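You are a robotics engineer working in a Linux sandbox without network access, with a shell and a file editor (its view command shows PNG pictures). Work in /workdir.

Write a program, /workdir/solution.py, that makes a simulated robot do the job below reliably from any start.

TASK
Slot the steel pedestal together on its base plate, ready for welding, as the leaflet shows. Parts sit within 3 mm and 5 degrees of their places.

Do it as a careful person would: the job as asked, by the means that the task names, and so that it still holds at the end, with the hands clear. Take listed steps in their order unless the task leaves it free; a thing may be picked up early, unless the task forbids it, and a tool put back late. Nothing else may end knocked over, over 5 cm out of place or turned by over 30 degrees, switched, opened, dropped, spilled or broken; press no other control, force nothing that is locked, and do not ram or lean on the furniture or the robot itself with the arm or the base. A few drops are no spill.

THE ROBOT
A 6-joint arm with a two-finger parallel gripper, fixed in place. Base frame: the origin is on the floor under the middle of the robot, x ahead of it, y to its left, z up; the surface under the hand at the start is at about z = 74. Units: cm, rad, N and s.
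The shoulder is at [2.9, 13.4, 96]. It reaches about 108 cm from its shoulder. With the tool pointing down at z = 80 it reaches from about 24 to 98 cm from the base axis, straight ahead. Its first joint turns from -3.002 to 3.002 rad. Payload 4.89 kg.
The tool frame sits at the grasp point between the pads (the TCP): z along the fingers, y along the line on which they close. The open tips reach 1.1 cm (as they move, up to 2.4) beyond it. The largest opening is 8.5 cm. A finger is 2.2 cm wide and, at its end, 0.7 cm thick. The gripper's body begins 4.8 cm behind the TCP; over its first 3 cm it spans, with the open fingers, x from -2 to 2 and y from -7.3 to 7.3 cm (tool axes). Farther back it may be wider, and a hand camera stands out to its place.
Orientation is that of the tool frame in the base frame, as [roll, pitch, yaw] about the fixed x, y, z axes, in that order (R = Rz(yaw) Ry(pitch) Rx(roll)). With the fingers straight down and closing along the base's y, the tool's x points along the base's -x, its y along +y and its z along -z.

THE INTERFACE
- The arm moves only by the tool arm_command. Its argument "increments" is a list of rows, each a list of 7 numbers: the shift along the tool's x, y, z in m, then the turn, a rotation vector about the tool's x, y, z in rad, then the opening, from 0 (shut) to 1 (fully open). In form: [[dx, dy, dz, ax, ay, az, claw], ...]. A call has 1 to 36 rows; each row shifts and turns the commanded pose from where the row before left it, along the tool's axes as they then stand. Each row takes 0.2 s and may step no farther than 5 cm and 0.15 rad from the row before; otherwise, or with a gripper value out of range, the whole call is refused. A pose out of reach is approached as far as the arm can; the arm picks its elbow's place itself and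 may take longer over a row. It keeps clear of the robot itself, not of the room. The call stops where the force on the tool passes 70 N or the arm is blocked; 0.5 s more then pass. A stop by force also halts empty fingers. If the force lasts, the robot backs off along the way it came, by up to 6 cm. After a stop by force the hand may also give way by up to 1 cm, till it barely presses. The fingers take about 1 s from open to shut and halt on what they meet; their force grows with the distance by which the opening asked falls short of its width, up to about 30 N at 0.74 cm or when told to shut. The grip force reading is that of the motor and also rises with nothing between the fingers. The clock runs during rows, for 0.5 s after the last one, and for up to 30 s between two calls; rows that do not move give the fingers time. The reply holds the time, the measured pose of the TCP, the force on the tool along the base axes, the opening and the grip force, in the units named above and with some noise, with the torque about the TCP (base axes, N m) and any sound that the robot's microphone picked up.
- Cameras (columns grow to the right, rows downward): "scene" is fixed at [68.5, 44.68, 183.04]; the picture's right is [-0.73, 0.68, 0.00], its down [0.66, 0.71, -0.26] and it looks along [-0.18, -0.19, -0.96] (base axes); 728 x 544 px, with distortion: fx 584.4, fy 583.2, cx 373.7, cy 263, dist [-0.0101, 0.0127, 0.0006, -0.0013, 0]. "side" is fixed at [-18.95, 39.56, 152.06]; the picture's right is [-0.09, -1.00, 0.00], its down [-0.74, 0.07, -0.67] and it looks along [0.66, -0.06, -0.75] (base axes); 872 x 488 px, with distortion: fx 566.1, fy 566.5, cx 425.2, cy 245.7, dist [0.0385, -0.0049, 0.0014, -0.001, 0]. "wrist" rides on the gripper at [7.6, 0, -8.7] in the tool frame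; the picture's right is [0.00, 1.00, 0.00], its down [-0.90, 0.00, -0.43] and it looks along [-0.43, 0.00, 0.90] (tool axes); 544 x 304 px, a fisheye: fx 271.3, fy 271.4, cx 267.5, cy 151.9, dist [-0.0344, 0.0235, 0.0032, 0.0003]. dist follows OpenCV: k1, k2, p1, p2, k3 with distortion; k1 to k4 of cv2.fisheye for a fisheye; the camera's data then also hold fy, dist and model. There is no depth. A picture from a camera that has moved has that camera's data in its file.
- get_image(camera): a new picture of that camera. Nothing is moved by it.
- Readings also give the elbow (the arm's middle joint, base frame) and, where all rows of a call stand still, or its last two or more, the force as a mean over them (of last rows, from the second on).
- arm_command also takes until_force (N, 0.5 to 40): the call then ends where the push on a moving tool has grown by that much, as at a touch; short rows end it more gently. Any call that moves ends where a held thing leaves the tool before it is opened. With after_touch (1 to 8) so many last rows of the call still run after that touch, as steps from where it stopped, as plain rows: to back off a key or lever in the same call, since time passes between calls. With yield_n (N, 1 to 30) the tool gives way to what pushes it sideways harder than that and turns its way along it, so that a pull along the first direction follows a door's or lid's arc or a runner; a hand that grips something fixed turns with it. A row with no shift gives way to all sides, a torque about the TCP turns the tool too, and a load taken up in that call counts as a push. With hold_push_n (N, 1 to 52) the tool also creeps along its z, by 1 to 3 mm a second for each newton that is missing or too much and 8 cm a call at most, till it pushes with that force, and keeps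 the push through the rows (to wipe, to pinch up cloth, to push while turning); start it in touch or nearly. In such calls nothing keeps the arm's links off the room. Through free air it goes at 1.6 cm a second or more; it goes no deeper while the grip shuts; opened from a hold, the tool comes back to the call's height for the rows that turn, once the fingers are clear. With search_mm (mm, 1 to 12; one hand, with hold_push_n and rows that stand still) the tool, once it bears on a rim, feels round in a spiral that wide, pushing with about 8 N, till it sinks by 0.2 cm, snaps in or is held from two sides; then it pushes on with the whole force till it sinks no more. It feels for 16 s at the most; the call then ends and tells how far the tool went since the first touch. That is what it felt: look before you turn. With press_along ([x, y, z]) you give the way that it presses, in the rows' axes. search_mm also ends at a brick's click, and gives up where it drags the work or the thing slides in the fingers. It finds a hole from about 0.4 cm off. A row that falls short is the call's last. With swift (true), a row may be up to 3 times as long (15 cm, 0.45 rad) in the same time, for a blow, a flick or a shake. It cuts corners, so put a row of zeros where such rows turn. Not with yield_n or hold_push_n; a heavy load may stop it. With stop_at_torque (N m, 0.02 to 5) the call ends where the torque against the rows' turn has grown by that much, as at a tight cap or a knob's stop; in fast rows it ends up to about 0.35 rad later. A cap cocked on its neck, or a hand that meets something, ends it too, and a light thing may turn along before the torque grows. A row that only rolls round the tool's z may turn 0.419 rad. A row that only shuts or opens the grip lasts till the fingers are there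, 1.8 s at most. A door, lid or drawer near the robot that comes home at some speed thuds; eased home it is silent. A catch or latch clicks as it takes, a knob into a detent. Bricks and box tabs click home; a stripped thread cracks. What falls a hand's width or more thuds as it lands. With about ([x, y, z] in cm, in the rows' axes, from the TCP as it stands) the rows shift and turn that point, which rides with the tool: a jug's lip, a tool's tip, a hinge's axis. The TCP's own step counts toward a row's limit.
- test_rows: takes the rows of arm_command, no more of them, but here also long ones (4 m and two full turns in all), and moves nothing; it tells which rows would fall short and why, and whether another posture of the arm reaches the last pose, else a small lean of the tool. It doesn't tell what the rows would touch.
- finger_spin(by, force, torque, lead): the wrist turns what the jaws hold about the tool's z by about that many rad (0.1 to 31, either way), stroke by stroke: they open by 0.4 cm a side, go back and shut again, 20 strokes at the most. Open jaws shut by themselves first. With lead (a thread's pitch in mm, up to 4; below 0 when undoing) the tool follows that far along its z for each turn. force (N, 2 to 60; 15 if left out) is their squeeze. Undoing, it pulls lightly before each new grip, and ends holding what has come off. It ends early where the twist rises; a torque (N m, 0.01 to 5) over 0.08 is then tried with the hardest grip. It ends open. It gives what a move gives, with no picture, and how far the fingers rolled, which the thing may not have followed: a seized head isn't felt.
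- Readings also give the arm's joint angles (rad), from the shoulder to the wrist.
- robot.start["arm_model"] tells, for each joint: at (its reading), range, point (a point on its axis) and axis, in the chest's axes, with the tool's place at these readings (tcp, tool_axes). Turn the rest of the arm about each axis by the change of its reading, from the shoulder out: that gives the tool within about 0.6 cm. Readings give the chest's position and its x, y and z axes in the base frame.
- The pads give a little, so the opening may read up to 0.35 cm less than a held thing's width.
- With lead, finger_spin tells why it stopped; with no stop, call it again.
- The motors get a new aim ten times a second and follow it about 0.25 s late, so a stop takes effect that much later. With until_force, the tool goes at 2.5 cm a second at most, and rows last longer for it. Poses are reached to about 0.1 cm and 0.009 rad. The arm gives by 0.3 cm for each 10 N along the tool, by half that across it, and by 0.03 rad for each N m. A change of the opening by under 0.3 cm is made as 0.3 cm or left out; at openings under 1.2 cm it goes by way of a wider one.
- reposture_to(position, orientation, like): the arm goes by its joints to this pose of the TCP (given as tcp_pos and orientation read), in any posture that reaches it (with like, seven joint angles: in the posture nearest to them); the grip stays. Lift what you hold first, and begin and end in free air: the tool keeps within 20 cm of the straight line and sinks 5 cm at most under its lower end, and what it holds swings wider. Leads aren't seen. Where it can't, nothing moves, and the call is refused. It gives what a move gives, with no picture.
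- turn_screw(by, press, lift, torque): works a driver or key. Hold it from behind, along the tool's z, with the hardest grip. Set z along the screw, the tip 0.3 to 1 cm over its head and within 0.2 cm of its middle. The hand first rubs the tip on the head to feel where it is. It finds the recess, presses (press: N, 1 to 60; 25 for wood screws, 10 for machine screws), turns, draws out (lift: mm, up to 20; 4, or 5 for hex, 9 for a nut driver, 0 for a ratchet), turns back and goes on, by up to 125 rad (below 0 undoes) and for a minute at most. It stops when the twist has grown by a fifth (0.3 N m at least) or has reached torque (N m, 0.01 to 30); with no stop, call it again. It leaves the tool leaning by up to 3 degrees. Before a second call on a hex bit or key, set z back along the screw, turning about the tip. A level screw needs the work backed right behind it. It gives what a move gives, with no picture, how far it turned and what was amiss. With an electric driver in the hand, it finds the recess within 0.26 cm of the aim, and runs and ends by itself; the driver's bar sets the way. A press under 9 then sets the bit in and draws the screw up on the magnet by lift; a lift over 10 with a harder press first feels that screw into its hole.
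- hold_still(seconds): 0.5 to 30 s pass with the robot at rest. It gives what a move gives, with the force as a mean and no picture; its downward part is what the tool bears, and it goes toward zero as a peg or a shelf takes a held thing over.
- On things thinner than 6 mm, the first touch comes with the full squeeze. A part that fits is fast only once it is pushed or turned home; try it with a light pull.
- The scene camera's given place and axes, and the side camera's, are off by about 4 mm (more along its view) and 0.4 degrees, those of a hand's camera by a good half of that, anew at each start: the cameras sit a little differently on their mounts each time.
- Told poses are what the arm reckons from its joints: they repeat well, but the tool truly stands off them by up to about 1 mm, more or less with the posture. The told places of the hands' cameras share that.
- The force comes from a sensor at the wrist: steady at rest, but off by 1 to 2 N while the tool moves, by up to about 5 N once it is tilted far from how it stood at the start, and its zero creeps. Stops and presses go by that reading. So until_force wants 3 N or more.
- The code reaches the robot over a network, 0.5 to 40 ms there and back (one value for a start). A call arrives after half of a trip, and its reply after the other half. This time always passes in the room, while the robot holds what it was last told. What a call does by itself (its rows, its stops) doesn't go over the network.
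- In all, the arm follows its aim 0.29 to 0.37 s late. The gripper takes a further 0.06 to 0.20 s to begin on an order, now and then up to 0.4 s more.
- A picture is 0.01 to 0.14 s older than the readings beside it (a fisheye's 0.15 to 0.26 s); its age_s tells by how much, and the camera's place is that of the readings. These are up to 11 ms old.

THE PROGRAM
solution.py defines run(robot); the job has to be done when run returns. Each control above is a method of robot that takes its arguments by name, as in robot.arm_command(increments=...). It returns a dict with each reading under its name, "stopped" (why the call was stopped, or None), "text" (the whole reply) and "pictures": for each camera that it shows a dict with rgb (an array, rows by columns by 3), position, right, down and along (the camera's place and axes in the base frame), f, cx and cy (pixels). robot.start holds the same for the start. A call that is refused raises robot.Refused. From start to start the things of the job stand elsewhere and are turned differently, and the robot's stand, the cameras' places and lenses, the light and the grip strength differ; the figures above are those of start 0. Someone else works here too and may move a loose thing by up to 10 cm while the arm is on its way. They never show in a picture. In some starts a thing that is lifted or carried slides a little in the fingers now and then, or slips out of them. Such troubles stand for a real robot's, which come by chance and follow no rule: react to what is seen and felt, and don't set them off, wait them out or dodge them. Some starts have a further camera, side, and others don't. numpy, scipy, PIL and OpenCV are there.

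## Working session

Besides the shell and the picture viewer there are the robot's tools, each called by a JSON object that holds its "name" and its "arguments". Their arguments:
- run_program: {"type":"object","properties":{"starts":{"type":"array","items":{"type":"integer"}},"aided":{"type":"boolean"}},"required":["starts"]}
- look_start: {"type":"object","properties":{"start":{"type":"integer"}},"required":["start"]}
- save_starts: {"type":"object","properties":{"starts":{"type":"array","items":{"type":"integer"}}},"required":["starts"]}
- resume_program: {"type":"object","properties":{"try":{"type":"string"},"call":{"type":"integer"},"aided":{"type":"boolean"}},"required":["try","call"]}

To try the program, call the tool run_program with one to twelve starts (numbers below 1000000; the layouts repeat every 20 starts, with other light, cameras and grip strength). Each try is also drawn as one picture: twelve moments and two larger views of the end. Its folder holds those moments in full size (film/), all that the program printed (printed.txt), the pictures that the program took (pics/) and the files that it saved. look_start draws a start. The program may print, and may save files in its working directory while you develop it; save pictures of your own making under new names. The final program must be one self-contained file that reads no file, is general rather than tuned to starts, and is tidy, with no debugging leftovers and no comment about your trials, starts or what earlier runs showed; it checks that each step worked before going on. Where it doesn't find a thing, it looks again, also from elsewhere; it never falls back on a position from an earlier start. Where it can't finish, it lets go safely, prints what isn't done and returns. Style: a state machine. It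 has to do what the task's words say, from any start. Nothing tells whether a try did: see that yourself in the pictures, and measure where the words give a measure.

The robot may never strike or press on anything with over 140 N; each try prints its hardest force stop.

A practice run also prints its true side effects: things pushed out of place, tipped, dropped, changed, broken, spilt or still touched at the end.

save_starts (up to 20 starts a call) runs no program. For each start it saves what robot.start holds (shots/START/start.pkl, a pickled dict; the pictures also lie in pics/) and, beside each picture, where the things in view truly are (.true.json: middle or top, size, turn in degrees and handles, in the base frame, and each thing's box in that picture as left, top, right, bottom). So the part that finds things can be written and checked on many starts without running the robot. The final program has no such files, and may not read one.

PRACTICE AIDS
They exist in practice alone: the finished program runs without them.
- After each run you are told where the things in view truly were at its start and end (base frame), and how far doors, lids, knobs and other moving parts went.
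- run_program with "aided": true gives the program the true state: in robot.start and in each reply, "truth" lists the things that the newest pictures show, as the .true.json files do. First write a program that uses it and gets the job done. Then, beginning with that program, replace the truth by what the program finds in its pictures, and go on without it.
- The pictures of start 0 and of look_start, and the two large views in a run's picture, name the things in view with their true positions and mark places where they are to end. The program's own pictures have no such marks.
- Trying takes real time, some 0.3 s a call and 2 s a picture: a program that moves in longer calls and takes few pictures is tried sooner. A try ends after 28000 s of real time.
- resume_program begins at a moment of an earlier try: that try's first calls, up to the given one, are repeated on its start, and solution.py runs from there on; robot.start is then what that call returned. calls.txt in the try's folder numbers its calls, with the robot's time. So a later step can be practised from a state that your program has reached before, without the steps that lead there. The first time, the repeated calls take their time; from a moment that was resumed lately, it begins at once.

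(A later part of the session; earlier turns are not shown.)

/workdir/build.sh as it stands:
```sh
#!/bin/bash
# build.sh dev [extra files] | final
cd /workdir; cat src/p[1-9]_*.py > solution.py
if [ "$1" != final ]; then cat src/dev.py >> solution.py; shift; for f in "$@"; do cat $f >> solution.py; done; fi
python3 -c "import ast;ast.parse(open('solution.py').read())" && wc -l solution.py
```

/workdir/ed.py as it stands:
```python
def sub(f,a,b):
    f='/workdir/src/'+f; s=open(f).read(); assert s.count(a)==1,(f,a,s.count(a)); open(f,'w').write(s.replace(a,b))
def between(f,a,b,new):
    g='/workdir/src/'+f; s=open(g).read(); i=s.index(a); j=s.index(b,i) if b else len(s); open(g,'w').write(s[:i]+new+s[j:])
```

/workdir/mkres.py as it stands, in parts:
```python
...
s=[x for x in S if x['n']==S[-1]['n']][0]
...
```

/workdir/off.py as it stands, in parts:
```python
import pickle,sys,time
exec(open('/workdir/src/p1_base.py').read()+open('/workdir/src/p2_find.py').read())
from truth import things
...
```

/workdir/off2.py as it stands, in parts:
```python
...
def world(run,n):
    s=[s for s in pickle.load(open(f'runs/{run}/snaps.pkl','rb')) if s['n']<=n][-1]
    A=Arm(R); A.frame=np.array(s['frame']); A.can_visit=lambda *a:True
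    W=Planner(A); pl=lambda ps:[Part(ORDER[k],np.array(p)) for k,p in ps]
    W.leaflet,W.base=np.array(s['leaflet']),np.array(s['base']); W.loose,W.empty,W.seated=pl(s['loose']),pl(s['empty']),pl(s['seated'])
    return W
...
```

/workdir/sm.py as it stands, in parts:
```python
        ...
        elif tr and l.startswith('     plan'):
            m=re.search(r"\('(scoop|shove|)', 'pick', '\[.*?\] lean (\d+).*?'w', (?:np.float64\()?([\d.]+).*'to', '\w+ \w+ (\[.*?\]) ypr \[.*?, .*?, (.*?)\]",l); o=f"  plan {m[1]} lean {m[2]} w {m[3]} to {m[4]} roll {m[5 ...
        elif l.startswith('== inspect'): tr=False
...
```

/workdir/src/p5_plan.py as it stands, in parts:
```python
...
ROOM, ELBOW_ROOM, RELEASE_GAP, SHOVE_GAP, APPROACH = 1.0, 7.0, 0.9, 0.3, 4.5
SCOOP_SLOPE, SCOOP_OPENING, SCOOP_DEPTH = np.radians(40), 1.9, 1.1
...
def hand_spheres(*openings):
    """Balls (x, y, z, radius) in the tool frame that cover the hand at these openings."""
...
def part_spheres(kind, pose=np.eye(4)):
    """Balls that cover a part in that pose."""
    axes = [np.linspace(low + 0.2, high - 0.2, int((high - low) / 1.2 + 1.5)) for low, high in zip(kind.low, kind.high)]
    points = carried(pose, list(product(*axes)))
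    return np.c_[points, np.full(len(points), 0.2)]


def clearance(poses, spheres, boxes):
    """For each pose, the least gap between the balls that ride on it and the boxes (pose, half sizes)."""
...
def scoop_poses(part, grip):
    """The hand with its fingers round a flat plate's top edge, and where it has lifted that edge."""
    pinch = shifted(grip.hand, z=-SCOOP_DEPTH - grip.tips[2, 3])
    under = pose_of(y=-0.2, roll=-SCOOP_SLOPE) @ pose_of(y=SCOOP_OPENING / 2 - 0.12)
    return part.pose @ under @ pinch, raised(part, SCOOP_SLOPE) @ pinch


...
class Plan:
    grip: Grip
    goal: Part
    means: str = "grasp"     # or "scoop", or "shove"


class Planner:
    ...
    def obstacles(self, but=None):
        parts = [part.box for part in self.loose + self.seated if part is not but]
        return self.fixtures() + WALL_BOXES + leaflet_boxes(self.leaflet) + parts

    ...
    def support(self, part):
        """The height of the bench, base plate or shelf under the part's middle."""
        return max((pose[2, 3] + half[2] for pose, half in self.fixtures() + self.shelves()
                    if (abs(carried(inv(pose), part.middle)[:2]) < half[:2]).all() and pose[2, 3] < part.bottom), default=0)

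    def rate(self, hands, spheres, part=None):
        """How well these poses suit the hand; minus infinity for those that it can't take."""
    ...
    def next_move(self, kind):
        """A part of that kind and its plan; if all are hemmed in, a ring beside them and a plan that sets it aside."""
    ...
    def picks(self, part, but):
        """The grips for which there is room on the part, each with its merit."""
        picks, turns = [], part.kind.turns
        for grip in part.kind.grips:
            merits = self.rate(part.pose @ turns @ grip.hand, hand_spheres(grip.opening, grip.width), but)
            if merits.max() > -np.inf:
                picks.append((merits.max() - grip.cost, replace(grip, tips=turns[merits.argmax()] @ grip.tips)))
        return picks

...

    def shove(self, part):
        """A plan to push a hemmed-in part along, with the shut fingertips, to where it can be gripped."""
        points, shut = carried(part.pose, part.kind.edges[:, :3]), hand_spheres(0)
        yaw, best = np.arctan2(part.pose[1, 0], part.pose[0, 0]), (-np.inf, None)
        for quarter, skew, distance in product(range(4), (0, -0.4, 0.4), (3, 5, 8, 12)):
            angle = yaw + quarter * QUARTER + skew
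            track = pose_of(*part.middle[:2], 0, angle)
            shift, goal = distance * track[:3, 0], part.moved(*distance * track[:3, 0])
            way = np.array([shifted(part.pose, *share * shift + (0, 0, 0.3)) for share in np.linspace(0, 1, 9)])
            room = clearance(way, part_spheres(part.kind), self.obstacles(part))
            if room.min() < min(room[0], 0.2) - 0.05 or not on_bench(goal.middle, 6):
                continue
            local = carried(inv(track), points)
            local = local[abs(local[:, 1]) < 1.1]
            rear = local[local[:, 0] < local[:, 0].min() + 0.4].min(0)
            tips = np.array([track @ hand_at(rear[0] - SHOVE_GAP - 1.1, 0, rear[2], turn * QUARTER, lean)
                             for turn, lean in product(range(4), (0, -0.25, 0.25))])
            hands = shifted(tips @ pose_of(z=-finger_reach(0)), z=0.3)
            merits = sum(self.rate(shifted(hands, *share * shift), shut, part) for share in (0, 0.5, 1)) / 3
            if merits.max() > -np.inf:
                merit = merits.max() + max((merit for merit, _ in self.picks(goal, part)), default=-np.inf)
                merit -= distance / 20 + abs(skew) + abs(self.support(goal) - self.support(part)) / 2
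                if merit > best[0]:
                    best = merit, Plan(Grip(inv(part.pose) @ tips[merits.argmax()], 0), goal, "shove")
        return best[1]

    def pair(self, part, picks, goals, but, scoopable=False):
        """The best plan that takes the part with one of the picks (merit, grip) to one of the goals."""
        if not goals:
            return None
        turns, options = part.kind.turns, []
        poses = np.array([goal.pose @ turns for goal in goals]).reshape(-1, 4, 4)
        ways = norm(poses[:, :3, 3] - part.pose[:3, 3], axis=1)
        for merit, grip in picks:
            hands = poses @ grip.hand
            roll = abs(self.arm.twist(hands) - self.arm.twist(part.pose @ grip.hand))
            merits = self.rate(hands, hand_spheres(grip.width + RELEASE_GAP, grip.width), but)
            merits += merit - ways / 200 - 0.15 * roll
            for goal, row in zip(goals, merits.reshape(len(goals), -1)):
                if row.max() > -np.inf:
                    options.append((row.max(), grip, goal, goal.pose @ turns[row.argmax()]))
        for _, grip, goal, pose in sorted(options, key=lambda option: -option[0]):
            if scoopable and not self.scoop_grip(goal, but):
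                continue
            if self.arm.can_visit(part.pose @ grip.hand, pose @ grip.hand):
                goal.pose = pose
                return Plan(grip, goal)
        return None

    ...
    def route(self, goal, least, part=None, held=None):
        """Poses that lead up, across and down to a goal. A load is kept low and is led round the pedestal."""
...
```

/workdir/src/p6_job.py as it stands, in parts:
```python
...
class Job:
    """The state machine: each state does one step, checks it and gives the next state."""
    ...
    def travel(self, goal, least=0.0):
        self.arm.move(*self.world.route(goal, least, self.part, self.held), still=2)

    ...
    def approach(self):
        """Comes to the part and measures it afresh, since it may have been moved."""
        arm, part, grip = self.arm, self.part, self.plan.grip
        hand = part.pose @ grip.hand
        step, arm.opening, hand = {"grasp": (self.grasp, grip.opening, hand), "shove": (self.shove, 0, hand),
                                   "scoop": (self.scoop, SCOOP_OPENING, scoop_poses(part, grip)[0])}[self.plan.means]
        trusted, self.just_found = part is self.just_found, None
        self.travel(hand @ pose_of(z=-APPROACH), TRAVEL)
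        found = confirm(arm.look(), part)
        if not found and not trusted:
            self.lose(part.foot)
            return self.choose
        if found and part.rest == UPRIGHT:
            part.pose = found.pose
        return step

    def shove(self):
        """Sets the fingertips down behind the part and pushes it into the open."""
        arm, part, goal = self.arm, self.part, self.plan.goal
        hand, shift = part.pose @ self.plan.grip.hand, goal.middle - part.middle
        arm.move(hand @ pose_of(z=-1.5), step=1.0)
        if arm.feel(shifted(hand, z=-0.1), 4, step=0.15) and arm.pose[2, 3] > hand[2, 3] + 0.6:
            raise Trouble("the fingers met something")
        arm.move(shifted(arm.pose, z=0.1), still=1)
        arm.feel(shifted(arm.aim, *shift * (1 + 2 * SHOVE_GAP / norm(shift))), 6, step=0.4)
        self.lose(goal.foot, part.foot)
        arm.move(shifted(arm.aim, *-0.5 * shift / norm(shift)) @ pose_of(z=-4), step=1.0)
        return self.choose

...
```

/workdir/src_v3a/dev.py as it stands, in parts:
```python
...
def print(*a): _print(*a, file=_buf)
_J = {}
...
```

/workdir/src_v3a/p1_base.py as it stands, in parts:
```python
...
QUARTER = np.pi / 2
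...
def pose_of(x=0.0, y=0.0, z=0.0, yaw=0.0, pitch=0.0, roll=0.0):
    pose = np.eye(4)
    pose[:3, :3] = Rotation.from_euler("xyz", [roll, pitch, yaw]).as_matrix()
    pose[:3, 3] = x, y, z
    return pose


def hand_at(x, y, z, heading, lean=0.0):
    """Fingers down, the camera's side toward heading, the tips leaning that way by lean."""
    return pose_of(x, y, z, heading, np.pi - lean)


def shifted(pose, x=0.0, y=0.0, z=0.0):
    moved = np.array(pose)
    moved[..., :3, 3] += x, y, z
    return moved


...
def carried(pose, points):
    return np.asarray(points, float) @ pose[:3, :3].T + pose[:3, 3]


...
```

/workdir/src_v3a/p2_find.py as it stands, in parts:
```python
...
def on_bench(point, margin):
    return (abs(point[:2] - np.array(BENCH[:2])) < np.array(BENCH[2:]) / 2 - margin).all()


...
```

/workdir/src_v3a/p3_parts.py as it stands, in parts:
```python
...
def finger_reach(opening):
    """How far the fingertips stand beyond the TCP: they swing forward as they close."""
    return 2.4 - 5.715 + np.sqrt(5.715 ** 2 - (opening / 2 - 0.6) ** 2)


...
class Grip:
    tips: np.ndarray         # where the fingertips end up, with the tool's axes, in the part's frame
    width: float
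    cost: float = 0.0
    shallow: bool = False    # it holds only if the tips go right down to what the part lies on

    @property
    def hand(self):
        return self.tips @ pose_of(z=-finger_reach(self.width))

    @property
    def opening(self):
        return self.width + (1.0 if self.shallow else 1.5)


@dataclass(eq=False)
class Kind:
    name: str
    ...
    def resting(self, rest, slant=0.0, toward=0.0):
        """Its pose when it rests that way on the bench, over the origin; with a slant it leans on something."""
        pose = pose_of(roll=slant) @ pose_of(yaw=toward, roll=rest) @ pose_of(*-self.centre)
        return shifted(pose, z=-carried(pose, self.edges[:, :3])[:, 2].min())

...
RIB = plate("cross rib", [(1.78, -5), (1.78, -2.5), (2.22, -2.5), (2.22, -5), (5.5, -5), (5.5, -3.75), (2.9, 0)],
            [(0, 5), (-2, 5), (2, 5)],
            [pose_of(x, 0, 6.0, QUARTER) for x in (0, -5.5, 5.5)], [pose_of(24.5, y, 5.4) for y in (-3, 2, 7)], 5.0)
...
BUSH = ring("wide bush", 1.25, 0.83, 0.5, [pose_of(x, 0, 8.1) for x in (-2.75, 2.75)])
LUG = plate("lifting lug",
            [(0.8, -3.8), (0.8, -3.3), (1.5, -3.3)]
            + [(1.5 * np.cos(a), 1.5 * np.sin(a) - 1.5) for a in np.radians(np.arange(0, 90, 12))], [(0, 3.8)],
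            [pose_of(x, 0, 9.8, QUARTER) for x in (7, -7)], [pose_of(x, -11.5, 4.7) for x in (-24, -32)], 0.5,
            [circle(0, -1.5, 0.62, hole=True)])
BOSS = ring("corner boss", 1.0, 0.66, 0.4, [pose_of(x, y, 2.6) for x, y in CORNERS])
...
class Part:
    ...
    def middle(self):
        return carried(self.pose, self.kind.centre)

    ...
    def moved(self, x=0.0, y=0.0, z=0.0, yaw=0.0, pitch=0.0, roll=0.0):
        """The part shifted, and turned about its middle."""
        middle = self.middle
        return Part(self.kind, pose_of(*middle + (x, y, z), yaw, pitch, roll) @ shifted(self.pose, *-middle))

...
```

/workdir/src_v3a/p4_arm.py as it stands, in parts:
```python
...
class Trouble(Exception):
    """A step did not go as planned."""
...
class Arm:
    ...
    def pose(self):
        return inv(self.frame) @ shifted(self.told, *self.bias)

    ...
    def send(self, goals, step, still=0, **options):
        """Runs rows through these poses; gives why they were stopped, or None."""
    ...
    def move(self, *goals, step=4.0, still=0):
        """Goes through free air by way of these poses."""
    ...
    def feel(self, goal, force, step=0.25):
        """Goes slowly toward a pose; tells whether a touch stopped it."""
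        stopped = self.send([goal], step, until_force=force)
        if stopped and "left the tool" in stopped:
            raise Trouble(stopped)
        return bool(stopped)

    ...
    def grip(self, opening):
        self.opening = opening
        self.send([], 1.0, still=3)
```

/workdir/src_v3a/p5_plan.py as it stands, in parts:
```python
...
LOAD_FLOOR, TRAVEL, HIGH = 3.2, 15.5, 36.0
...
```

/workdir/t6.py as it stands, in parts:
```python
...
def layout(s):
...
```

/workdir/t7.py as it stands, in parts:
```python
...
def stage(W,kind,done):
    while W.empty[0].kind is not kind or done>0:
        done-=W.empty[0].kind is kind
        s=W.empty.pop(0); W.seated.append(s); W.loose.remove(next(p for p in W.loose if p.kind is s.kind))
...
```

```bash
cd /workdir; cat > t8.py <<'EOF'
# offline: rings lying anywhere on the base plate round the finished frame
exec(open('t7.py').read().split("def trial")[0])
def trial(i):
    rng=np.random.default_rng(i); s=i%20; W=layout(s); kind=[BUSH,BOSS,LUG][(i//20)%3]; stage(W,kind,len(kind.seats)-1)
    part=next(p for p in W.loose if p.kind is kind)
    for _ in range(300):
        xy=rng.uniform((-13,-8),(13,8)); rest=rng.choice(kind.rests[1:] or kind.rests)
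        p=Part(kind,pose_of(*xy,20,rng.uniform(0,7))@kind.resting(rest)); p=p.moved(z=W.support(p)-20)
        if clearance(shifted(p.pose[None],z=.1),part_spheres(kind),W.obstacles(part))[0]>0.05 and abs(xy[1])+(abs(xy[0])>8.5)*5>2.5: break
    else: return None
    part.pose=p.pose; out=[f'{i} s{s} {kind.name} {p.middle.round(1)} {ypr(p.pose).round()}']; first=part
    for step in range(9):
        part,plan=W.next_move(kind)
        if not plan: out.append('NO PLAN'); return False,out
        out.append(f'{plan.means}>{plan.goal.middle.round(0).astype(int)}')
        try:
            hand=scoop_poses(part,plan.grip)[0] if plan.means=='scoop' else part.pose@plan.grip.hand
            W.arm.aim=hand_at(*part.middle[:2],15,QUARTER); W.arm.opening=plan.grip.opening; W.route(hand@pose_of(z=-4.5),TRAVEL)
        except Trouble: out.append('NO ROUTE'); return False,out
        if plan.goal in W.empty: return True,out
        part.pose=plan.goal.pose
    return False,out+['LOOP']
if __name__=='__main__':
    import collections; C=collections.Counter()
    for r in Pool(2).imap(trial,range(int(sys.argv[1]))):
        if r:
            k=' '.join(r[1][0].split()[2:4]); C[k,r[0],'shove' if 'shove' in ' '.join(r[1]) else '']+=1
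            if not r[0] or len(sys.argv)>2: print(*r[1])
    print(sorted(C.items()))
EOF
time python3 t8.py 180
```

```text
0 s0 wide bush [ 3.6 -3.7  2.2] [ 7.  0. 90.] NO PLAN
1 s1 wide bush [3.2 4.4 2.2] [-114.    0. -180.] NO PLAN
7 s7 wide bush [3.3 6.4 2.2] [  90.    0. -180.] NO PLAN
12 s12 wide bush [-3.9 -4.3  2.2] [-91.   0.  90.] NO PLAN
15 s15 wide bush [ 1.9 -5.7  2.2] [-72.   0.  90.] NO PLAN
16 s16 wide bush [-3.   4.3  2.2] [166.   0.  90.] NO PLAN
21 s1 corner boss [9.2 3.2 2.2] [ 74.   0. 180.] NO PLAN
22 s2 corner boss [-3.5 -4.8  2.2] [ -98.    0. -180.] NO PLAN
24 s4 corner boss [-3.2 -5.2  2. ] [-102.    0.   90.] NO PLAN
30 s10 corner boss [7.4 5.9 2. ] [131.   0.  90.] NO PLAN
33 s13 corner boss [-2.5 -4.6  2. ] [101.   0.  90.] NO PLAN
38 s18 corner boss [-7.3  5.3  2. ] [-151.    0.   90.] NO PLAN
39 s19 corner boss [2.1 4.7 2. ] [61.  0. 90.] NO PLAN
42 s2 lifting lug [3.7 5.2 1.2] [178.   0.  90.] NO PLAN
54 s14 lifting lug [ 2.  -6.6  1.2] [-177.    0.   90.] NO PLAN
61 s1 wide bush [-3.3  4.4  2.2] [-76.   0.  90.] NO PLAN
62 s2 wide bush [2.8 4.  2.2] [115.   0. 180.] NO PLAN
78 s18 wide bush [-2.1  6.6  2.2] [-24.   0.  90.] NO PLAN
80 s0 corner boss [ 2.2 -4.4  2. ] [-104.   -0.   90.] NO PLAN
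81 s1 corner boss [-1.7 -4.6  2.2] [-115.    0. -180.] NO PLAN
82 s2 corner boss [-3.7  5.8  2. ] [32.  0. 90.] NO PLAN
83 s3 corner boss [-4.1 -4.   2.2] [ -4.   0. 180.] NO PLAN
86 s6 corner boss [ 3.  -5.2  2. ] [149.   0.  90.] NO PLAN
87 s7 corner boss [1.8 4.5 2.2] [-167.    0.  180.] NO PLAN
89 s9 corner boss [2.  4.3 2. ] [ 8.  0. 90.] NO PLAN
93 s13 corner boss [-1.5  4.2  2.2] [ 32.   0. 180.] NO PLAN
98 s18 corner boss [-10.7  -2.4   2. ] [112.   0.  90.] NO PLAN
105 s5 lifting lug [2.6 4.6 1.2] [-65.   0.  90.] NO PLAN
108 s8 lifting lug [-2.3 -6.   1.2] [41.  0. 90.] NO PLAN
121 s1 wide bush [2.4 4.7 2.2] [ 178.    0. -180.] NO PLAN
124 s4 wide bush [7.4 4.6 2.2] [-60.   0. 180.] NO PLAN
129 s9 wide bush [-3.  -4.3  2.2] [ -2.   0. 180.] grasp>[  0 -14   1] NO PLAN
133 s13 wide bush [ 2.6 -4.2  2.2] [-30.   0.  90.] NO PLAN
135 s15 wide bush [-7.2 -5.1  2.2] [  4.   0. 180.] NO PLAN
138 s18 wide bush [1.9 4.6 2.2] [16.  0. 90.] NO PLAN
140 s0 corner boss [-7.3 -5.3  2.2] [ 40.   0. 180.] NO PLAN
145 s5 corner boss [ 2.6 -3.7  2. ] [84.  0. 90.] NO PLAN
149 s9 corner boss [-3.9 -4.6  2.2] [ 66.   0. 180.] NO PLAN
152 s12 corner boss [-7.3 -3.8  2.2] [-144.    0. -180.] NO PLAN
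157 s17 corner boss [-4.4  6.4  2. ] [12.  0. 90.] NO PLAN
[(('corner boss', False, ''), 21), (('corner boss', True, ''), 39), (('lifting lug', False, ''), 4), (('lifting lug', True, ''), 35), (('lifting lug', True, 'shove'), 21), (('wide bush', False, ''), 15), (('wide bush', True, ''), 41), (('wide bush', True, 'shove'), 4)]
real	1m22.449s
user	2m39.224s
sys	0m0.363s
```

```bash
cd /workdir; cat > e1.py <<'EOF'
from ed import *
sub('p3_parts.py','''    shallow: bool = False    # it holds only if the tips go right down to what the part lies on
''','''    shallow: bool = False    # it holds only if the tips go right down to what the part lies on
    tight: bool = False      # the fingers open as little as they can
''')
sub('p3_parts.py','''        return self.width + (1.0 if self.shallow else 1.5)''','''        return self.width + (0.7 if self.tight else 1.0 if self.shallow else 1.5)''')
sub('p3_parts.py','''    @property
    def rest(self):
''','''    @property
    def boxes(self):
        """Like box, but in steps down a cross rib's sloping shoulders."""
        if self.kind is not RIB:
            return [self.box]
        return [(self.pose @ pose_of(z=-2.5 - drop / 2), np.array([3.42 + 0.69 * drop, 0.2, 2.5 - drop / 2]))
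                for drop in (0, 0.75, 1.5, 2.25, 3)]

    @property
    def rest(self):
''')
sub('p5_plan.py','''parts = [part.box for part in self.loose + self.seated if part is not but]''','''parts = [box for part in self.loose + self.seated if part is not but for box in part.boxes]''')
sub('p5_plan.py','''        for grip in part.kind.grips:
            merits = self.rate(part.pose @ turns @ grip.hand, hand_spheres(grip.opening, grip.width), but)
            if merits.max() > -np.inf:
                picks.append((merits.max() - grip.cost, replace(grip, tips=turns[merits.argmax()] @ grip.tips)))
''','''        for wide in part.kind.grips:
            for grip in (wide, replace(wide, tight=True, cost=wide.cost + 1)):
                merits = self.rate(part.pose @ turns @ grip.hand, hand_spheres(grip.opening, grip.width), but)
                if merits.max() > -np.inf:
                    picks.append((merits.max() - grip.cost, replace(grip, tips=turns[merits.argmax()] @ grip.tips)))
                    break
''')
EOF
python3 e1.py; time python3 t8.py 180
```

```text
0 s0 wide bush [ 3.6 -3.7  2.2] [ 7.  0. 90.] NO PLAN
1 s1 wide bush [3.2 4.4 2.2] [-114.    0. -180.] NO PLAN
12 s12 wide bush [-3.9 -4.3  2.2] [-91.   0.  90.] NO PLAN
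15 s15 wide bush [ 1.9 -5.7  2.2] [-72.   0.  90.] NO PLAN
16 s16 wide bush [-3.   4.3  2.2] [166.   0.  90.] NO PLAN
22 s2 corner boss [-3.5 -4.8  2.2] [ -98.    0. -180.] NO PLAN
24 s4 corner boss [-3.2 -5.2  2. ] [-102.    0.   90.] NO PLAN
30 s10 corner boss [7.4 5.9 2. ] [131.   0.  90.] NO PLAN
33 s13 corner boss [-2.5 -4.6  2. ] [101.   0.  90.] NO PLAN
38 s18 corner boss [-7.3  5.3  2. ] [-151.    0.   90.] NO PLAN
39 s19 corner boss [2.1 4.7 2. ] [61.  0. 90.] NO PLAN
42 s2 lifting lug [3.7 5.2 1.2] [178.   0.  90.] NO PLAN
54 s14 lifting lug [ 2.  -6.6  1.2] [-177.    0.   90.] NO PLAN
61 s1 wide bush [-3.3  4.4  2.2] [-76.   0.  90.] NO PLAN
62 s2 wide bush [2.8 4.  2.2] [115.   0. 180.] NO PLAN
78 s18 wide bush [-2.1  6.6  2.2] [-24.   0.  90.] NO PLAN
80 s0 corner boss [ 2.2 -4.4  2. ] [-104.   -0.   90.] NO PLAN
81 s1 corner boss [-1.7 -4.6  2.2] [-115.    0. -180.] NO PLAN
82 s2 corner boss [-3.7  5.8  2. ] [32.  0. 90.] NO PLAN
83 s3 corner boss [-4.1 -4.   2.2] [ -4.   0. 180.] NO PLAN
86 s6 corner boss [ 3.  -5.2  2. ] [149.   0.  90.] NO PLAN
87 s7 corner boss [1.8 4.5 2.2] [-167.    0.  180.] NO PLAN
89 s9 corner boss [2.  4.3 2. ] [ 8.  0. 90.] NO PLAN
93 s13 corner boss [-1.5  4.2  2.2] [ 32.   0. 180.] NO PLAN
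98 s18 corner boss [-10.7  -2.4   2. ] [112.   0.  90.] NO PLAN
105 s5 lifting lug [2.6 4.6 1.2] [-65.   0.  90.] NO PLAN
108 s8 lifting lug [-2.3 -6.   1.2] [41.  0. 90.] NO PLAN
121 s1 wide bush [2.4 4.7 2.2] [ 178.    0. -180.] NO PLAN
124 s4 wide bush [7.4 4.6 2.2] [-60.   0. 180.] NO PLAN
129 s9 wide bush [-3.  -4.3  2.2] [ -2.   0. 180.] grasp>[  0 -14   1] NO PLAN
133 s13 wide bush [ 2.6 -4.2  2.2] [-30.   0.  90.] NO PLAN
135 s15 wide bush [-7.2 -5.1  2.2] [  4.   0. 180.] NO PLAN
138 s18 wide bush [1.9 4.6 2.2] [16.  0. 90.] NO PLAN
140 s0 corner boss [-7.3 -5.3  2.2] [ 40.   0. 180.] NO PLAN
145 s5 corner boss [ 2.6 -3.7  2. ] [84.  0. 90.] NO PLAN
149 s9 corner boss [-3.9 -4.6  2.2] [ 66.   0. 180.] NO PLAN
152 s12 corner boss [-7.3 -3.8  2.2] [-144.    0. -180.] NO PLAN
[(('corner boss', False, ''), 19), (('corner boss', True, ''), 40), (('corner boss', True, 'shove'), 1), (('lifting lug', False, ''), 4), (('lifting lug', True, ''), 39), (('lifting lug', True, 'shove'), 17), (('wide bush', False, ''), 14), (('wide bush', True, ''), 45), (('wide bush', True, 'shove'), 1)]
real	2m13.606s
user	4m17.129s
sys	0m0.323s
```

```bash
cd /workdir; for r in 017 018 019 020; do python3 sm.py $r 2>/dev/null | grep "found\|####" | cut -c1-100 | awk '/####/{r=$2} /found (corner|wide|lifting)/{print r,$0}'; done | head -70
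```

```text
018_start10   580   found wide bush [8.1, 13.15, 1.22] [158.1, -0.0, 90.0] err [0.14, 0.02, 0.08] tilt 90
018_start10   597   found wide bush [24.49, 4.57, 2.62] [89.9, -0.0, 90.0] err [0.1, -0.09, -0.02] tilt 90
018_start10   614   found wide bush [24.46, -0.5, 2.65] [-3.1, -0.0, 0.0] err [0.06, 0.09, -0.05] tilt 0
018_start10   668   found lifting lug [5.72, -9.29, 0.2] [20.6, 0.0, 90.0] err [0.06, 0.04, -0.0] tilt 90
018_start10   685   found lifting lug [-18.16, -9.97, 1.6] [89.9, -0.0, 90.0] err [0.1, 0.07, -0.0] tilt 90
018_start10   732   found corner boss [20.45, 16.87, 0.97] [-74.8, -0.0, 90.0] err [0.17, -0.1, 0.03] tilt 90
018_start10   749   found corner boss [24.56, 4.49, 2.65] [-0.0, 0.0, 0.0] err [0.09, 0.05, -0.05] tilt 0
018_start3   387   found lifting lug [-15.51, -5.86, 1.9] [137.2, 0.0, 0.0] err [-0.16, 0.09, -0.03] tilt 0
018_start3   470   found lifting lug [-9.23, -1.56, 2.9] [102.4, 0.0, -0.0] err [-0.15, -0.03, -0.03] tilt 0
018_start3   485   found lifting lug [-8.44, -5.05, 2.9] [102.0, -0.0, -0.0] err [-0.23, 0.06, -0.03] tilt 0
018_start3   520   found lifting lug [-3.04, -11.15, 0.2] [130.9, -0.0, 90.0] err [-0.19, 0.01, -0.03] tilt 90
018_start3   537   found lifting lug [-18.1, -9.96, 1.6] [90.3, -0.0, 90.0] err [-0.19, 0.01, -0.03] tilt 90
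018_start3   563   found lifting lug [-5.2, -11.23, 0.2] [105.6, -0.0, 90.0] err [-0.15, 0.09, -0.03] tilt 90
018_start3   580   found lifting lug [-18.11, -9.99, 1.6] [90.2, -0.0, 90.0] err [-0.17, 0.04, -0.03] tilt 90
018_start5   777   found corner boss [-0.09, -14.03, 1.25] [3.8, 0.0, -0.0] err [-0.01, 0.09, -0.08] tilt 0
018_start5   966   found corner boss [23.34, 1.62, 2.37] [-151.8, -0.0, 90.0] err [-0.08, 0.11, -0.0] tilt 90
018_start5   983   found corner boss [24.5, 4.44, 2.65] [0.0, 0.0, 0.0] err [-0.1, 0.12, -0.08] tilt 0
018_start6   531   found corner boss [-2.15, 13.97, 1.25] [-4.6, -0.0, -180.0] err [0.11, 0.02, -0.07] tilt 180
018_start6   541   found corner boss [14.34, -0.64, 1.25] [0.0, 0.0, -0.0] err [0.04, -0.06, -0.07] tilt 0
018_start6   557   found corner boss [10.8, -4.81, 2.25] [-0.4, 0.0, 0.0] err [0.04, 0.01, -0.07] tilt 0
019_start25   265   found wide bush [0.5, 12.23, 1.25] [0.0, -0.0, -0.0] err [0.03, -0.09, -0.15] tilt 0
019_start26   319   found wide bush [23.31, 4.62, 2.65] [3.0, 0.0, -180.0] err [0.01, 0.07, -0.07] tilt 180
019_start26   336   found wide bush [23.95, -0.05, 2.62] [-46.0, 0.0, 90.0] err [0.15, -0.14, -0.04] tilt 90
019_start26   353   found wide bush [24.55, 4.44, 2.65] [-2.3, 0.0, 0.0] err [-0.03, 0.04, -0.07] tilt 0
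019_start26   445   found corner boss [47.37, 1.19, 0.97] [-135.0, -0.0, 90.0] err [0.07, 0.08, 0.01] tilt 90
019_start26   462   found corner boss [24.45, -0.53, 2.65] [-0.0, 0.0, 0.0] err [0.01, 0.13, -0.07] tilt 0
019_start27   335   found corner boss [-2.3, -10.41, 1.25] [0.4, 0.0, -0.0] err [0.16, -0.04, -0.09] tilt 0
019_start27   393   found corner boss [40.14, 4.99, 2.65] [-3.5, 0.0, 0.0] err [0.15, 0.0, -0.09] tilt 0
019_start28   239   found wide bush [48.19, 9.81, 1.22] [65.9, -0.0, 90.0] err [0.69, -0.39, 0.07] tilt 90
019_start28   256   found wide bush [24.64, -0.43, 2.65] [2.9, 0.0, -180.0] err [-0.15, 0.04, -0.06] tilt 180
019_start28   273   found wide bush [24.39, 4.54, 2.62] [-44.9, -0.0, 90.0] err [0.03, -0.05, 0.07] tilt 90
019_start28   290   found wide bush [24.54, -0.48, 2.65] [3.5, -0.0, 0.0] err [-0.05, 0.09, -0.06] tilt 0
019_start31   315   found lifting lug [-30.54, -10.29, 1.6] [-177.9, 0.0, 90.0] err [0.14, 0.01, -0.11] tilt 90
019_start31   332   found lifting lug [-18.12, -10.0, 1.6] [89.5, -0.0, 90.0] err [0.1, -0.07, -0.11] tilt 90
020_start21   413   found lifting lug [-23.69, -8.89, 1.6] [-154.2, -0.0, 90.0] err [-0.22, -0.02, -0.07] tilt 9
020_start21   430   found lifting lug [-18.08, -9.72, 1.6] [65.8, -0.0, 90.0] err [-0.03, -0.04, -0.07] tilt 90
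020_start33   595   found corner boss [-11.1, 5.46, 2.25] [0.8, -0.0, -0.0] err [-0.05, 0.15, -0.06] tilt 0
020_start34   404   found corner boss [18.97, -1.72, 2.65] [-0.0, 0.0, 0.0] err [0.08, 0.06, -0.07] tilt 0
020_start35   309   found lifting lug [9.07, -10.24, 0.2] [160.2, 0.0, 90.0] err [0.06, -0.03, -0.04] tilt 90
020_start41   381   found corner boss [42.72, 1.94, 1.25] [4.1, 0.0, -180.0] err [-0.05, -0.04, -0.07] tilt 180
020_start41   398   found corner boss [24.51, 4.56, 2.37] [91.4, -0.0, 90.0] err [0.05, -0.12, 0.01] tilt 90
020_start41   415   found corner boss [24.61, -0.41, 2.65] [3.0, 0.0, 0.0] err [0.03, -0.03, -0.07] tilt 0
```

```bash
cd /workdir; cat x_drop.py x_cfg.py mkres.py; grep -n "^== \(approach\|carry\)" runs/020_start36/full.txt | tail -18 | cut -c1-80
```

```text
_DROP = dict(p=0.35, most=5, kinds=None, seed=0)
def _setup(job):
    st = job.arm.robot.start
    rng = np.random.default_rng([_DROP["seed"], int(abs(np.asarray(st["pictures"]["wrist"]["rgb"], float).sum())) % 100000] if st.get("pictures") and "wrist" in st["pictures"] else _DROP["seed"])
    seen, done = set(), []
    def inject(spy, call, kw):
        rows = kw["increments"]
        if _J["state"] == "carry" and job.held is not None and len(rows) > 4 and job.plan.goal in job.world.empty and id(job.plan) not in seen:
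            seen.add(id(job.plan)); done.append(job.plan)
            k = job.part.kind
            if sum(d == 1 for d in done if isinstance(d, int)) < _DROP["most"] and (not _DROP["kinds"] or k.name in _DROP["kinds"]) and rng.random() < _DROP["p"]:
                done.append(1); n = int(rng.integers(1, len(rows) - 1))
                w = min(1.0, (job.arm.width + 1.0) / 8.5)
                o = call(increments=(rows[:n] + [r[:6] + [w] for r in rows[n:n + 2]])[:33] + [[0.0] * 6 + [w]] * 3); spy.n += 1
                o = call(increments=[[0.0] * 7] * 2)
                print(f"NOTE injected drop of {k.name} at row {n}/{len(rows)}")
                o = dict(o); o["stopped"] = "stopped in row 1: the held thing left the tool"
                return o
        return call(**kw)
    _J["inject"] = inject
_J["setup"] = _setup
_DROP.update(p=0.35, most=7, seed=2); _J["patience"]=40
"""mkres.py RUN CALL : writes x_res.py with the last snapshot at or before CALL"""
import pickle,sys
S=[s for s in pickle.load(open(f'runs/{sys.argv[1]}/snaps.pkl','rb')) if s['n']<=int(sys.argv[2])]
s=[x for x in S if x['n']==S[-1]['n']][0]
open('x_res.py','w').write(f'\n_J["resume"] = {s!r}\n'); print('resume at call',s['n'],'loose',len(s['loose']),'seated',len(s['seated']),'leads',len(s['leads']))
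208:== approach top plate call 233 t=401.9 w=1.28
213:== carry top plate call 242 t=416.5 w=5.6
228:== approach wide bush call 254 t=435.8 w=6.55
233:== carry wide bush call 260 t=448.1 w=2.48
247:== approach wide bush call 272 t=467.1 w=3.37
252:== carry wide bush call 281 t=481.7 w=2.48
266:== approach lifting lug call 293 t=501.4 w=3.37
271:== carry lifting lug call 300 t=513.2 w=0.4
285:== approach lifting lug call 312 t=532.5 w=1.28
290:== carry lifting lug call 318 t=543.7 w=0.4
304:== approach corner boss call 330 t=564.0 w=1.28
309:== carry corner boss call 336 t=574.6 w=2.0
323:== approach corner boss call 351 t=594.6 w=2.84
328:== carry corner boss call 358 t=607.5 w=1.96
342:== approach corner boss call 371 t=628.4 w=2.88
347:== carry corner boss call 377 t=641.9 w=1.96
363:== approach corner boss call 395 t=671.7 w=2.88
368:== carry corner boss call 401 t=684.4 w=2.0
```

```bash
cd /workdir; cat > e1.py <<'EOF'
from ed import *
between('p5_plan.py','    def shove(self, part):','    def pair(self','''    def shove(self, part):
        """A plan to push a hemmed-in part, or else to drag it by its top, to where it can be gripped."""
        points, shut = carried(part.pose, part.kind.edges[:, :3]), hand_spheres(0)
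        yaw, best = np.arctan2(part.pose[1, 0], part.pose[0, 0]), (-np.inf, None)
        for quarter, skew, distance in product(range(4), (0, -0.4, 0.4, 0.8), (3, 5, 8, 12)):
            track = pose_of(*part.middle[:2], 0, yaw + quarter * QUARTER + skew)
            shift, goal = distance * track[:3, 0], part.moved(*distance * track[:3, 0])
            way = np.array([shifted(part.pose, *share * shift + (0, 0, 0.3)) for share in np.linspace(0, 1, 9)])
            room = clearance(way, part_spheres(part.kind), self.obstacles(part))
            if room.min() < min(room[0], 0.2) - 0.05 or not on_bench(goal.middle, 6):
                continue
            local = carried(inv(track), points)
            local = local[abs(local[:, 1]) < 1.1]
            rear = local[local[:, 0] < local[:, 0].min() + 0.4].min(0)
            behind = [hand_at(rear[0] - SHOVE_GAP - 1.1, 0, rear[2], turn * QUARTER, lean)
                      for turn, lean in product(range(4), (0, -0.25, 0.25))]
            on_top = [hand_at(-0.3, 0, local[:, 2].max(), turn * QUARTER / 2, lean) @ pose_of(-1.1 * np.sign(lean))
                      for turn, lean in product(range(8), (0, -0.3, 0.3, -0.6, 0.6, 0.9))]
            tips = track @ np.array(behind + on_top)
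            hands = shifted(tips @ pose_of(z=-finger_reach(0)), z=0.3)
            merits = sum(self.rate(shifted(hands, *share * shift), shut, part) for share in (0, 0.5, 1)) / 3
            merits[len(behind):] -= 1.5
            if merits.max() > -np.inf:
                merit = merits.max() + max((merit for merit, _ in self.picks(goal, part)), default=-np.inf)
                merit -= distance / 20 + abs(skew) + abs(self.support(goal) - self.support(part)) / 2
                if merit > best[0]:
                    means = "shove" if merits.argmax() < len(behind) else "drag"
                    best = merit, Plan(Grip(inv(part.pose) @ tips[merits.argmax()], 0), goal, means)
        return best[1]

''')
sub('p5_plan.py','''# or "scoop", or "shove"''','''# or "scoop", "shove", "drag"''')
sub('p6_job.py','''        step, arm.opening, hand = {"grasp": (self.grasp, grip.opening, hand), "shove": (self.shove, 0, hand),
                                   "scoop": (self.scoop, SCOOP_OPENING, scoop_poses(part, grip)[0])}[self.plan.means]
''','''        step, arm.opening, hand = {"grasp": (self.grasp, grip.opening, hand),
                                   "scoop": (self.scoop, SCOOP_OPENING, scoop_poses(part, grip)[0]),
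                                   "shove": (self.shove, 0, hand), "drag": (self.shove, 0, hand)}[self.plan.means]
''')
sub('p6_job.py','''        """Sets the fingertips down behind the part and pushes it into the open."""''','''        """Sets the fingertips down behind the part, or on it, and takes it along into the open."""''')
sub('p6_job.py','''        if arm.feel(shifted(hand, z=-0.1), 4, step=0.15) and arm.pose[2, 3] > hand[2, 3] + 0.6:
            raise Trouble("the fingers met something")
        arm.move(shifted(arm.pose, z=0.1), still=1)
''','''        if arm.feel(shifted(hand, z=-0.4), 4, step=0.15) and arm.pose[2, 3] > hand[2, 3] + 0.6:
            raise Trouble("the fingers met something")
        arm.aim = arm.pose
        arm.send([shifted(arm.aim, z=-0.15 if self.plan.means == "drag" else 0.1)], 1.0, still=1)
''')
sub('p1_base.py','''Fingers down, the camera's side toward heading, the tips leaning that way by lean.''','''Fingers down, the wrist camera looking toward heading, the tips leaning that way by lean.''')
EOF
python3 e1.py; sed -i "s/'shove' if 'shove' in ' '.join(r\[1\]) else ''/'drag' if 'drag' in ' '.join(r[1]) else 'shove' if 'shove' in ' '.join(r[1]) else ''/" t8.py t7.py; time python3 t8.py 180 v | grep "drag\|NO \|LOOP\|True"
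```

```text
0 s0 wide bush [ 3.6 -3.7  2.2] [ 7.  0. 90.] NO PLAN
1 s1 wide bush [3.2 4.4 2.2] [-114.    0. -180.] drag>[5 9 2] grasp>[  0 -14   1] grasp>[24  0  3] grasp>[3 0 7]
12 s12 wide bush [-3.9 -4.3  2.2] [-91.   0.  90.] drag>[-4 -9  2] grasp>[  0 -14   1] grasp>[3 0 7]
15 s15 wide bush [ 1.9 -5.7  2.2] [-72.   0.  90.] drag>[ 3 -9  2] grasp>[  0 -14   1] grasp>[3 0 7]
16 s16 wide bush [-3.   4.3  2.2] [166.   0.  90.] drag>[-2  9  2] grasp>[24  0  3] grasp>[24  4  3] grasp>[3 0 7]
22 s2 corner boss [-3.5 -4.8  2.2] [ -98.    0. -180.] drag>[ -4 -10   2] grasp>[-28  -2   2] grasp>[-28   4   3] grasp>[10 -5  1]
24 s4 corner boss [-3.2 -5.2  2. ] [-102.    0.   90.] drag>[ -4 -10   2] grasp>[  0 -14   1] grasp>[10 -5  1]
30 s10 corner boss [7.4 5.9 2. ] [131.   0.  90.] drag>[ 4 10  2] grasp>[24  4  3] grasp>[10 -5  1]
33 s13 corner boss [-2.5 -4.6  2. ] [101.   0.  90.] drag>[ -2 -10   2] grasp>[  0 -14   1] grasp>[10 -5  1]
38 s18 corner boss [-7.3  5.3  2. ] [-151.    0.   90.] drag>[-10  10   2] grasp>[-28   4   2] grasp>[-28  -2   3] grasp>[10 -5  1]
39 s19 corner boss [2.1 4.7 2. ] [61.  0. 90.] drag>[5 9 2] grasp>[24  4  3] grasp>[10 -5  1]
42 s2 lifting lug [3.7 5.2 1.2] [178.   0.  90.] drag>[ 4 13  1] grasp>[-18   7   2] scoop>[-7  0  8]
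54 s14 lifting lug [ 2.  -6.6  1.2] [-177.    0.   90.] drag>[  2 -12   1] grasp>[ 18 -10   2] scoop>[-7  0  8]
61 s1 wide bush [-3.3  4.4  2.2] [-76.   0.  90.] drag>[-5  9  2] grasp>[  0 -14   1] grasp>[3 0 7]
62 s2 wide bush [2.8 4.  2.2] [115.   0. 180.] NO PLAN
70 s10 wide bush [ 8.  -5.2  2.2] [-104.    0.   90.] drag>[11 -6  2] grasp>[  0 -14   1] grasp>[24  0  3] grasp>[3 0 7]
78 s18 wide bush [-2.1  6.6  2.2] [-24.   0.  90.] drag>[-1  9  2] grasp>[24 -1  3] grasp>[24  4  3] grasp>[3 0 7]
80 s0 corner boss [ 2.2 -4.4  2. ] [-104.   -0.   90.] drag>[ 1 -9  2] grasp>[  0 -14   1] grasp>[10 -5  1]
81 s1 corner boss [-1.7 -4.6  2.2] [-115.    0. -180.] drag>[-4 -9  2] grasp>[-28  -2   2] grasp>[-28   4   3] grasp>[10 -5  1]
82 s2 corner boss [-3.7  5.8  2. ] [32.  0. 90.] drag>[-6 10  2] grasp>[-28   4   2] grasp>[-28  -2   3] grasp>[10 -5  1]
83 s3 corner boss [-4.1 -4.   2.2] [ -4.   0. 180.] NO PLAN
86 s6 corner boss [ 3.  -5.2  2. ] [149.   0.  90.] drag>[ 0 -9  2] grasp>[  0 -14   1] grasp>[24  0  3] grasp>[10 -5  1]
87 s7 corner boss [1.8 4.5 2.2] [-167.    0.  180.] drag>[1 9 2] grasp>[-28   4   2] grasp>[-28  -2   3] grasp>[10 -5  1]
89 s9 corner boss [2.  4.3 2. ] [ 8.  0. 90.] drag>[1 9 2] grasp>[  0 -14   1] grasp>[-28  -2   3] grasp>[10 -5  1]
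93 s13 corner boss [-1.5  4.2  2.2] [ 32.   0. 180.] drag>[-3  7  2] grasp>[  0 -14   1] grasp>[24  0  3] grasp>[10 -5  1]
98 s18 corner boss [-10.7  -2.4   2. ] [112.   0.  90.] drag>[-12   0   2] grasp>[  0 -14   1] grasp>[24  0  3] grasp>[10 -5  1]
105 s5 lifting lug [2.6 4.6 1.2] [-65.   0.  90.] drag>[ 2 10  1] grasp>[ 18 -10   2] scoop>[-7  0  8]
108 s8 lifting lug [-2.3 -6.   1.2] [41.  0. 90.] drag>[  3 -12   1] grasp>[-18 -10   2] scoop>[-7  0  8]
121 s1 wide bush [2.4 4.7 2.2] [ 178.    0. -180.] drag>[ 3 10  2] grasp>[-28   4   3] grasp>[-28  -2   3] grasp>[3 0 7]
124 s4 wide bush [7.4 4.6 2.2] [-60.   0. 180.] drag>[10  6  2] grasp>[24 -1  3] grasp>[24  4  3] grasp>[3 0 7]
129 s9 wide bush [-3.  -4.3  2.2] [ -2.   0. 180.] drag>[-3 -7  2] grasp>[-28  -2   3] grasp>[-28   4   3] grasp>[3 0 7]
133 s13 wide bush [ 2.6 -4.2  2.2] [-30.   0.  90.] drag>[ -1 -11   2] grasp>[  0 -14   1] grasp>[3 0 7]
135 s15 wide bush [-7.2 -5.1  2.2] [  4.   0. 180.] drag>[-10  -5   2] grasp>[-28  -2   3] grasp>[-28   4   3] grasp>[3 0 7]
138 s18 wide bush [1.9 4.6 2.2] [16.  0. 90.] drag>[ 0 12  2] grasp>[24  4  3] grasp>[24  0  3] grasp>[3 0 7]
140 s0 corner boss [-7.3 -5.3  2.2] [ 40.   0. 180.] drag>[  0 -14   2] grasp>[24 -1  2] grasp>[24  4  3] grasp>[10 -5  1]
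145 s5 corner boss [ 2.6 -3.7  2. ] [84.  0. 90.] NO PLAN
149 s9 corner boss [-3.9 -4.6  2.2] [ 66.   0. 180.] drag>[-2 -7  2] grasp>[  0 -14   1] grasp>[24  0  3] grasp>[10 -5  1]
152 s12 corner boss [-7.3 -3.8  2.2] [-144.    0. -180.] NO PLAN
[(('corner boss', False, ''), 3), (('corner boss', True, ''), 40), (('corner boss', True, 'drag'), 16), (('corner boss', True, 'shove'), 1), (('lifting lug', True, ''), 39), (('lifting lug', True, 'drag'), 4), (('lifting lug', True, 'shove'), 17), (('wide bush', False, ''), 2), (('wide bush', True, ''), 45), (('wide bush', True, 'drag'), 13)]
real	3m53.605s
user	7m37.456s
sys	0m0.473s
```

```bash
cd /workdir; cat > x_pocket.py <<'EOF'
_POCKETS = [(2.8, -4.3), (-2.8, 4.4), (-2.6, -4.4), (7.3, 4.4), (2.7, 4.5), (-7.4, -4.3)]
_carry0 = Job.carry; _dropped = set()
def _carry(self):
    key = (self.part.kind.name, sum(s.kind is self.part.kind for s in self.world.empty))
    if self.part.kind in (BUSH, BOSS, LUG) and key not in _dropped and self.plan.goal in self.world.empty:
        x, y = _POCKETS[len(_dropped) % len(_POCKETS)]; _dropped.add(key)
        h = 0.0 if y > 0 else 0.0
        hand = hand_at(x, y, 9.0, QUARTER, 0.25 if y < 0 else -0.1)
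        self.travel(shifted(hand, z=4)); self.arm.move(hand, step=1.0, still=2)
        self.arm.grip(self.arm.width + 1.0); self.arm.grip(0)
        print("NOTE injected pocket drop", key, x, y)
        self.arm.move(shifted(hand, z=3))
        raise Trouble("the held thing left the tool")
    return _carry0(self)
Job.carry = _carry
_J["patience"] = 25
EOF
python3 mkres.py 020_start36 254; ./build.sh dev x_pocket.py x_res.py; sed -i 's/(scoop|shove|)/(scoop|shove|drag|)/' sm.py; head -3 runs/020_start36/calls.txt; sed -n '253,256p' runs/020_start36/calls.txt | cut -c1-150
```

```text
resume at call 253 loose 8 seated 8 leads 0
1682 solution.py
1 1.3 s arm_command
2 9.9 s arm_command
3 10.0 s get_image
253 435.9 s get_image
254 436.6 s test_rows
255 441.3 s arm_command
256 441.3 s get_image
```

{"name": "resume_program", "arguments": {"try": "020_start36", "call": 253, "aided": true}}

```text
start 36: the program ran to its end; ended at 720 s after 162 calls; force stops 0; side effects: none; picture: runs/021_start36/film.png
truly, at the start (base frame, cm): long web middle [24.0, 75.0, 77.7], turned -45.0 degrees; long web middle [20.5, 71.4, 77.7], turned -45.0 degrees; cross rib middle [61.2, 37.8, 76.9], turned -45.0 degrees; cross rib middle [57.6, 34.3, 76.9], turned -45.0 degrees; cross rib middle [54.1, 30.8, 76.9], turned -45.0 degrees; end plate middle [12.0, 70.0, 77.4], turned -45.0 degrees; end plate middle [19.1, 62.9, 77.4], turned -45.0 degrees; slotted top plate middle [52.0, 21.6, 76.6], turned -45.0 degrees; wide bush middle [48.7, 14.3, 75.2], turned -60.0 degrees; wide bush middle [79.8, 42.1, 75.2], turned 115.0 degrees; lifting lug middle [8.1, 64.7, 76.8], turned -45.0 degrees; lifting lug middle [13.8, 59.0, 76.8], turned -45.0 degrees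; corner boss middle [73.2, 16.4, 75.2], turned 136.0 degrees; corner boss middle [74.2, 34.2, 75.2], turned -65.0 degrees; corner boss middle [55.7, 48.6, 75.2], turned 152.0 degrees; corner boss middle [70.6, 19.9, 75.2], turned 24.0 degrees
truly, at the end (base frame, cm): long web middle [37.5, 48.8, 77.3], turned -45.0 degrees; long web middle [40.3, 51.6, 77.3], turned -45.0 degrees; cross rib middle [35.0, 54.1, 77.5], turned 45.0 degrees; cross rib middle [38.9, 50.2, 77.5], turned 45.0 degrees; cross rib middle [42.8, 46.3, 77.5], turned 45.0 degrees; end plate middle [44.4, 44.7, 77.0], turned -135.0 degrees; end plate middle [33.4, 55.7, 77.0], turned -135.0 degrees; slotted top plate middle [38.9, 50.2, 80.2], turned -45.0 degrees; wide bush middle [40.3, 53.7, 76.2], turned -46.0 degrees; wide bush middle [40.9, 48.3, 80.8], turned 159.0 degrees; lifting lug middle [8.1, 64.7, 76.8], turned -45.0 degrees; lifting lug middle [13.8, 59.0, 76.8], turned -45.0 degrees; corner boss middle [73.2, 16.4, 75.2], turned 136.0 degrees; corner boss middle [74.2, 34.2, 75.2], turned -65.0 degrees; corner boss middle [55.7, 48.6, 75.2], turned 152.0 degrees; corner boss middle [70.6, 19.9, 75.2], turned 24.0 degrees
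NOTE search aborted
END real 187 s; calls 415 pics 51 left ['wide bush', 'lifting lug', 'lifting lug', 'corner boss', 'corner boss', 'corner boss', 'c
```

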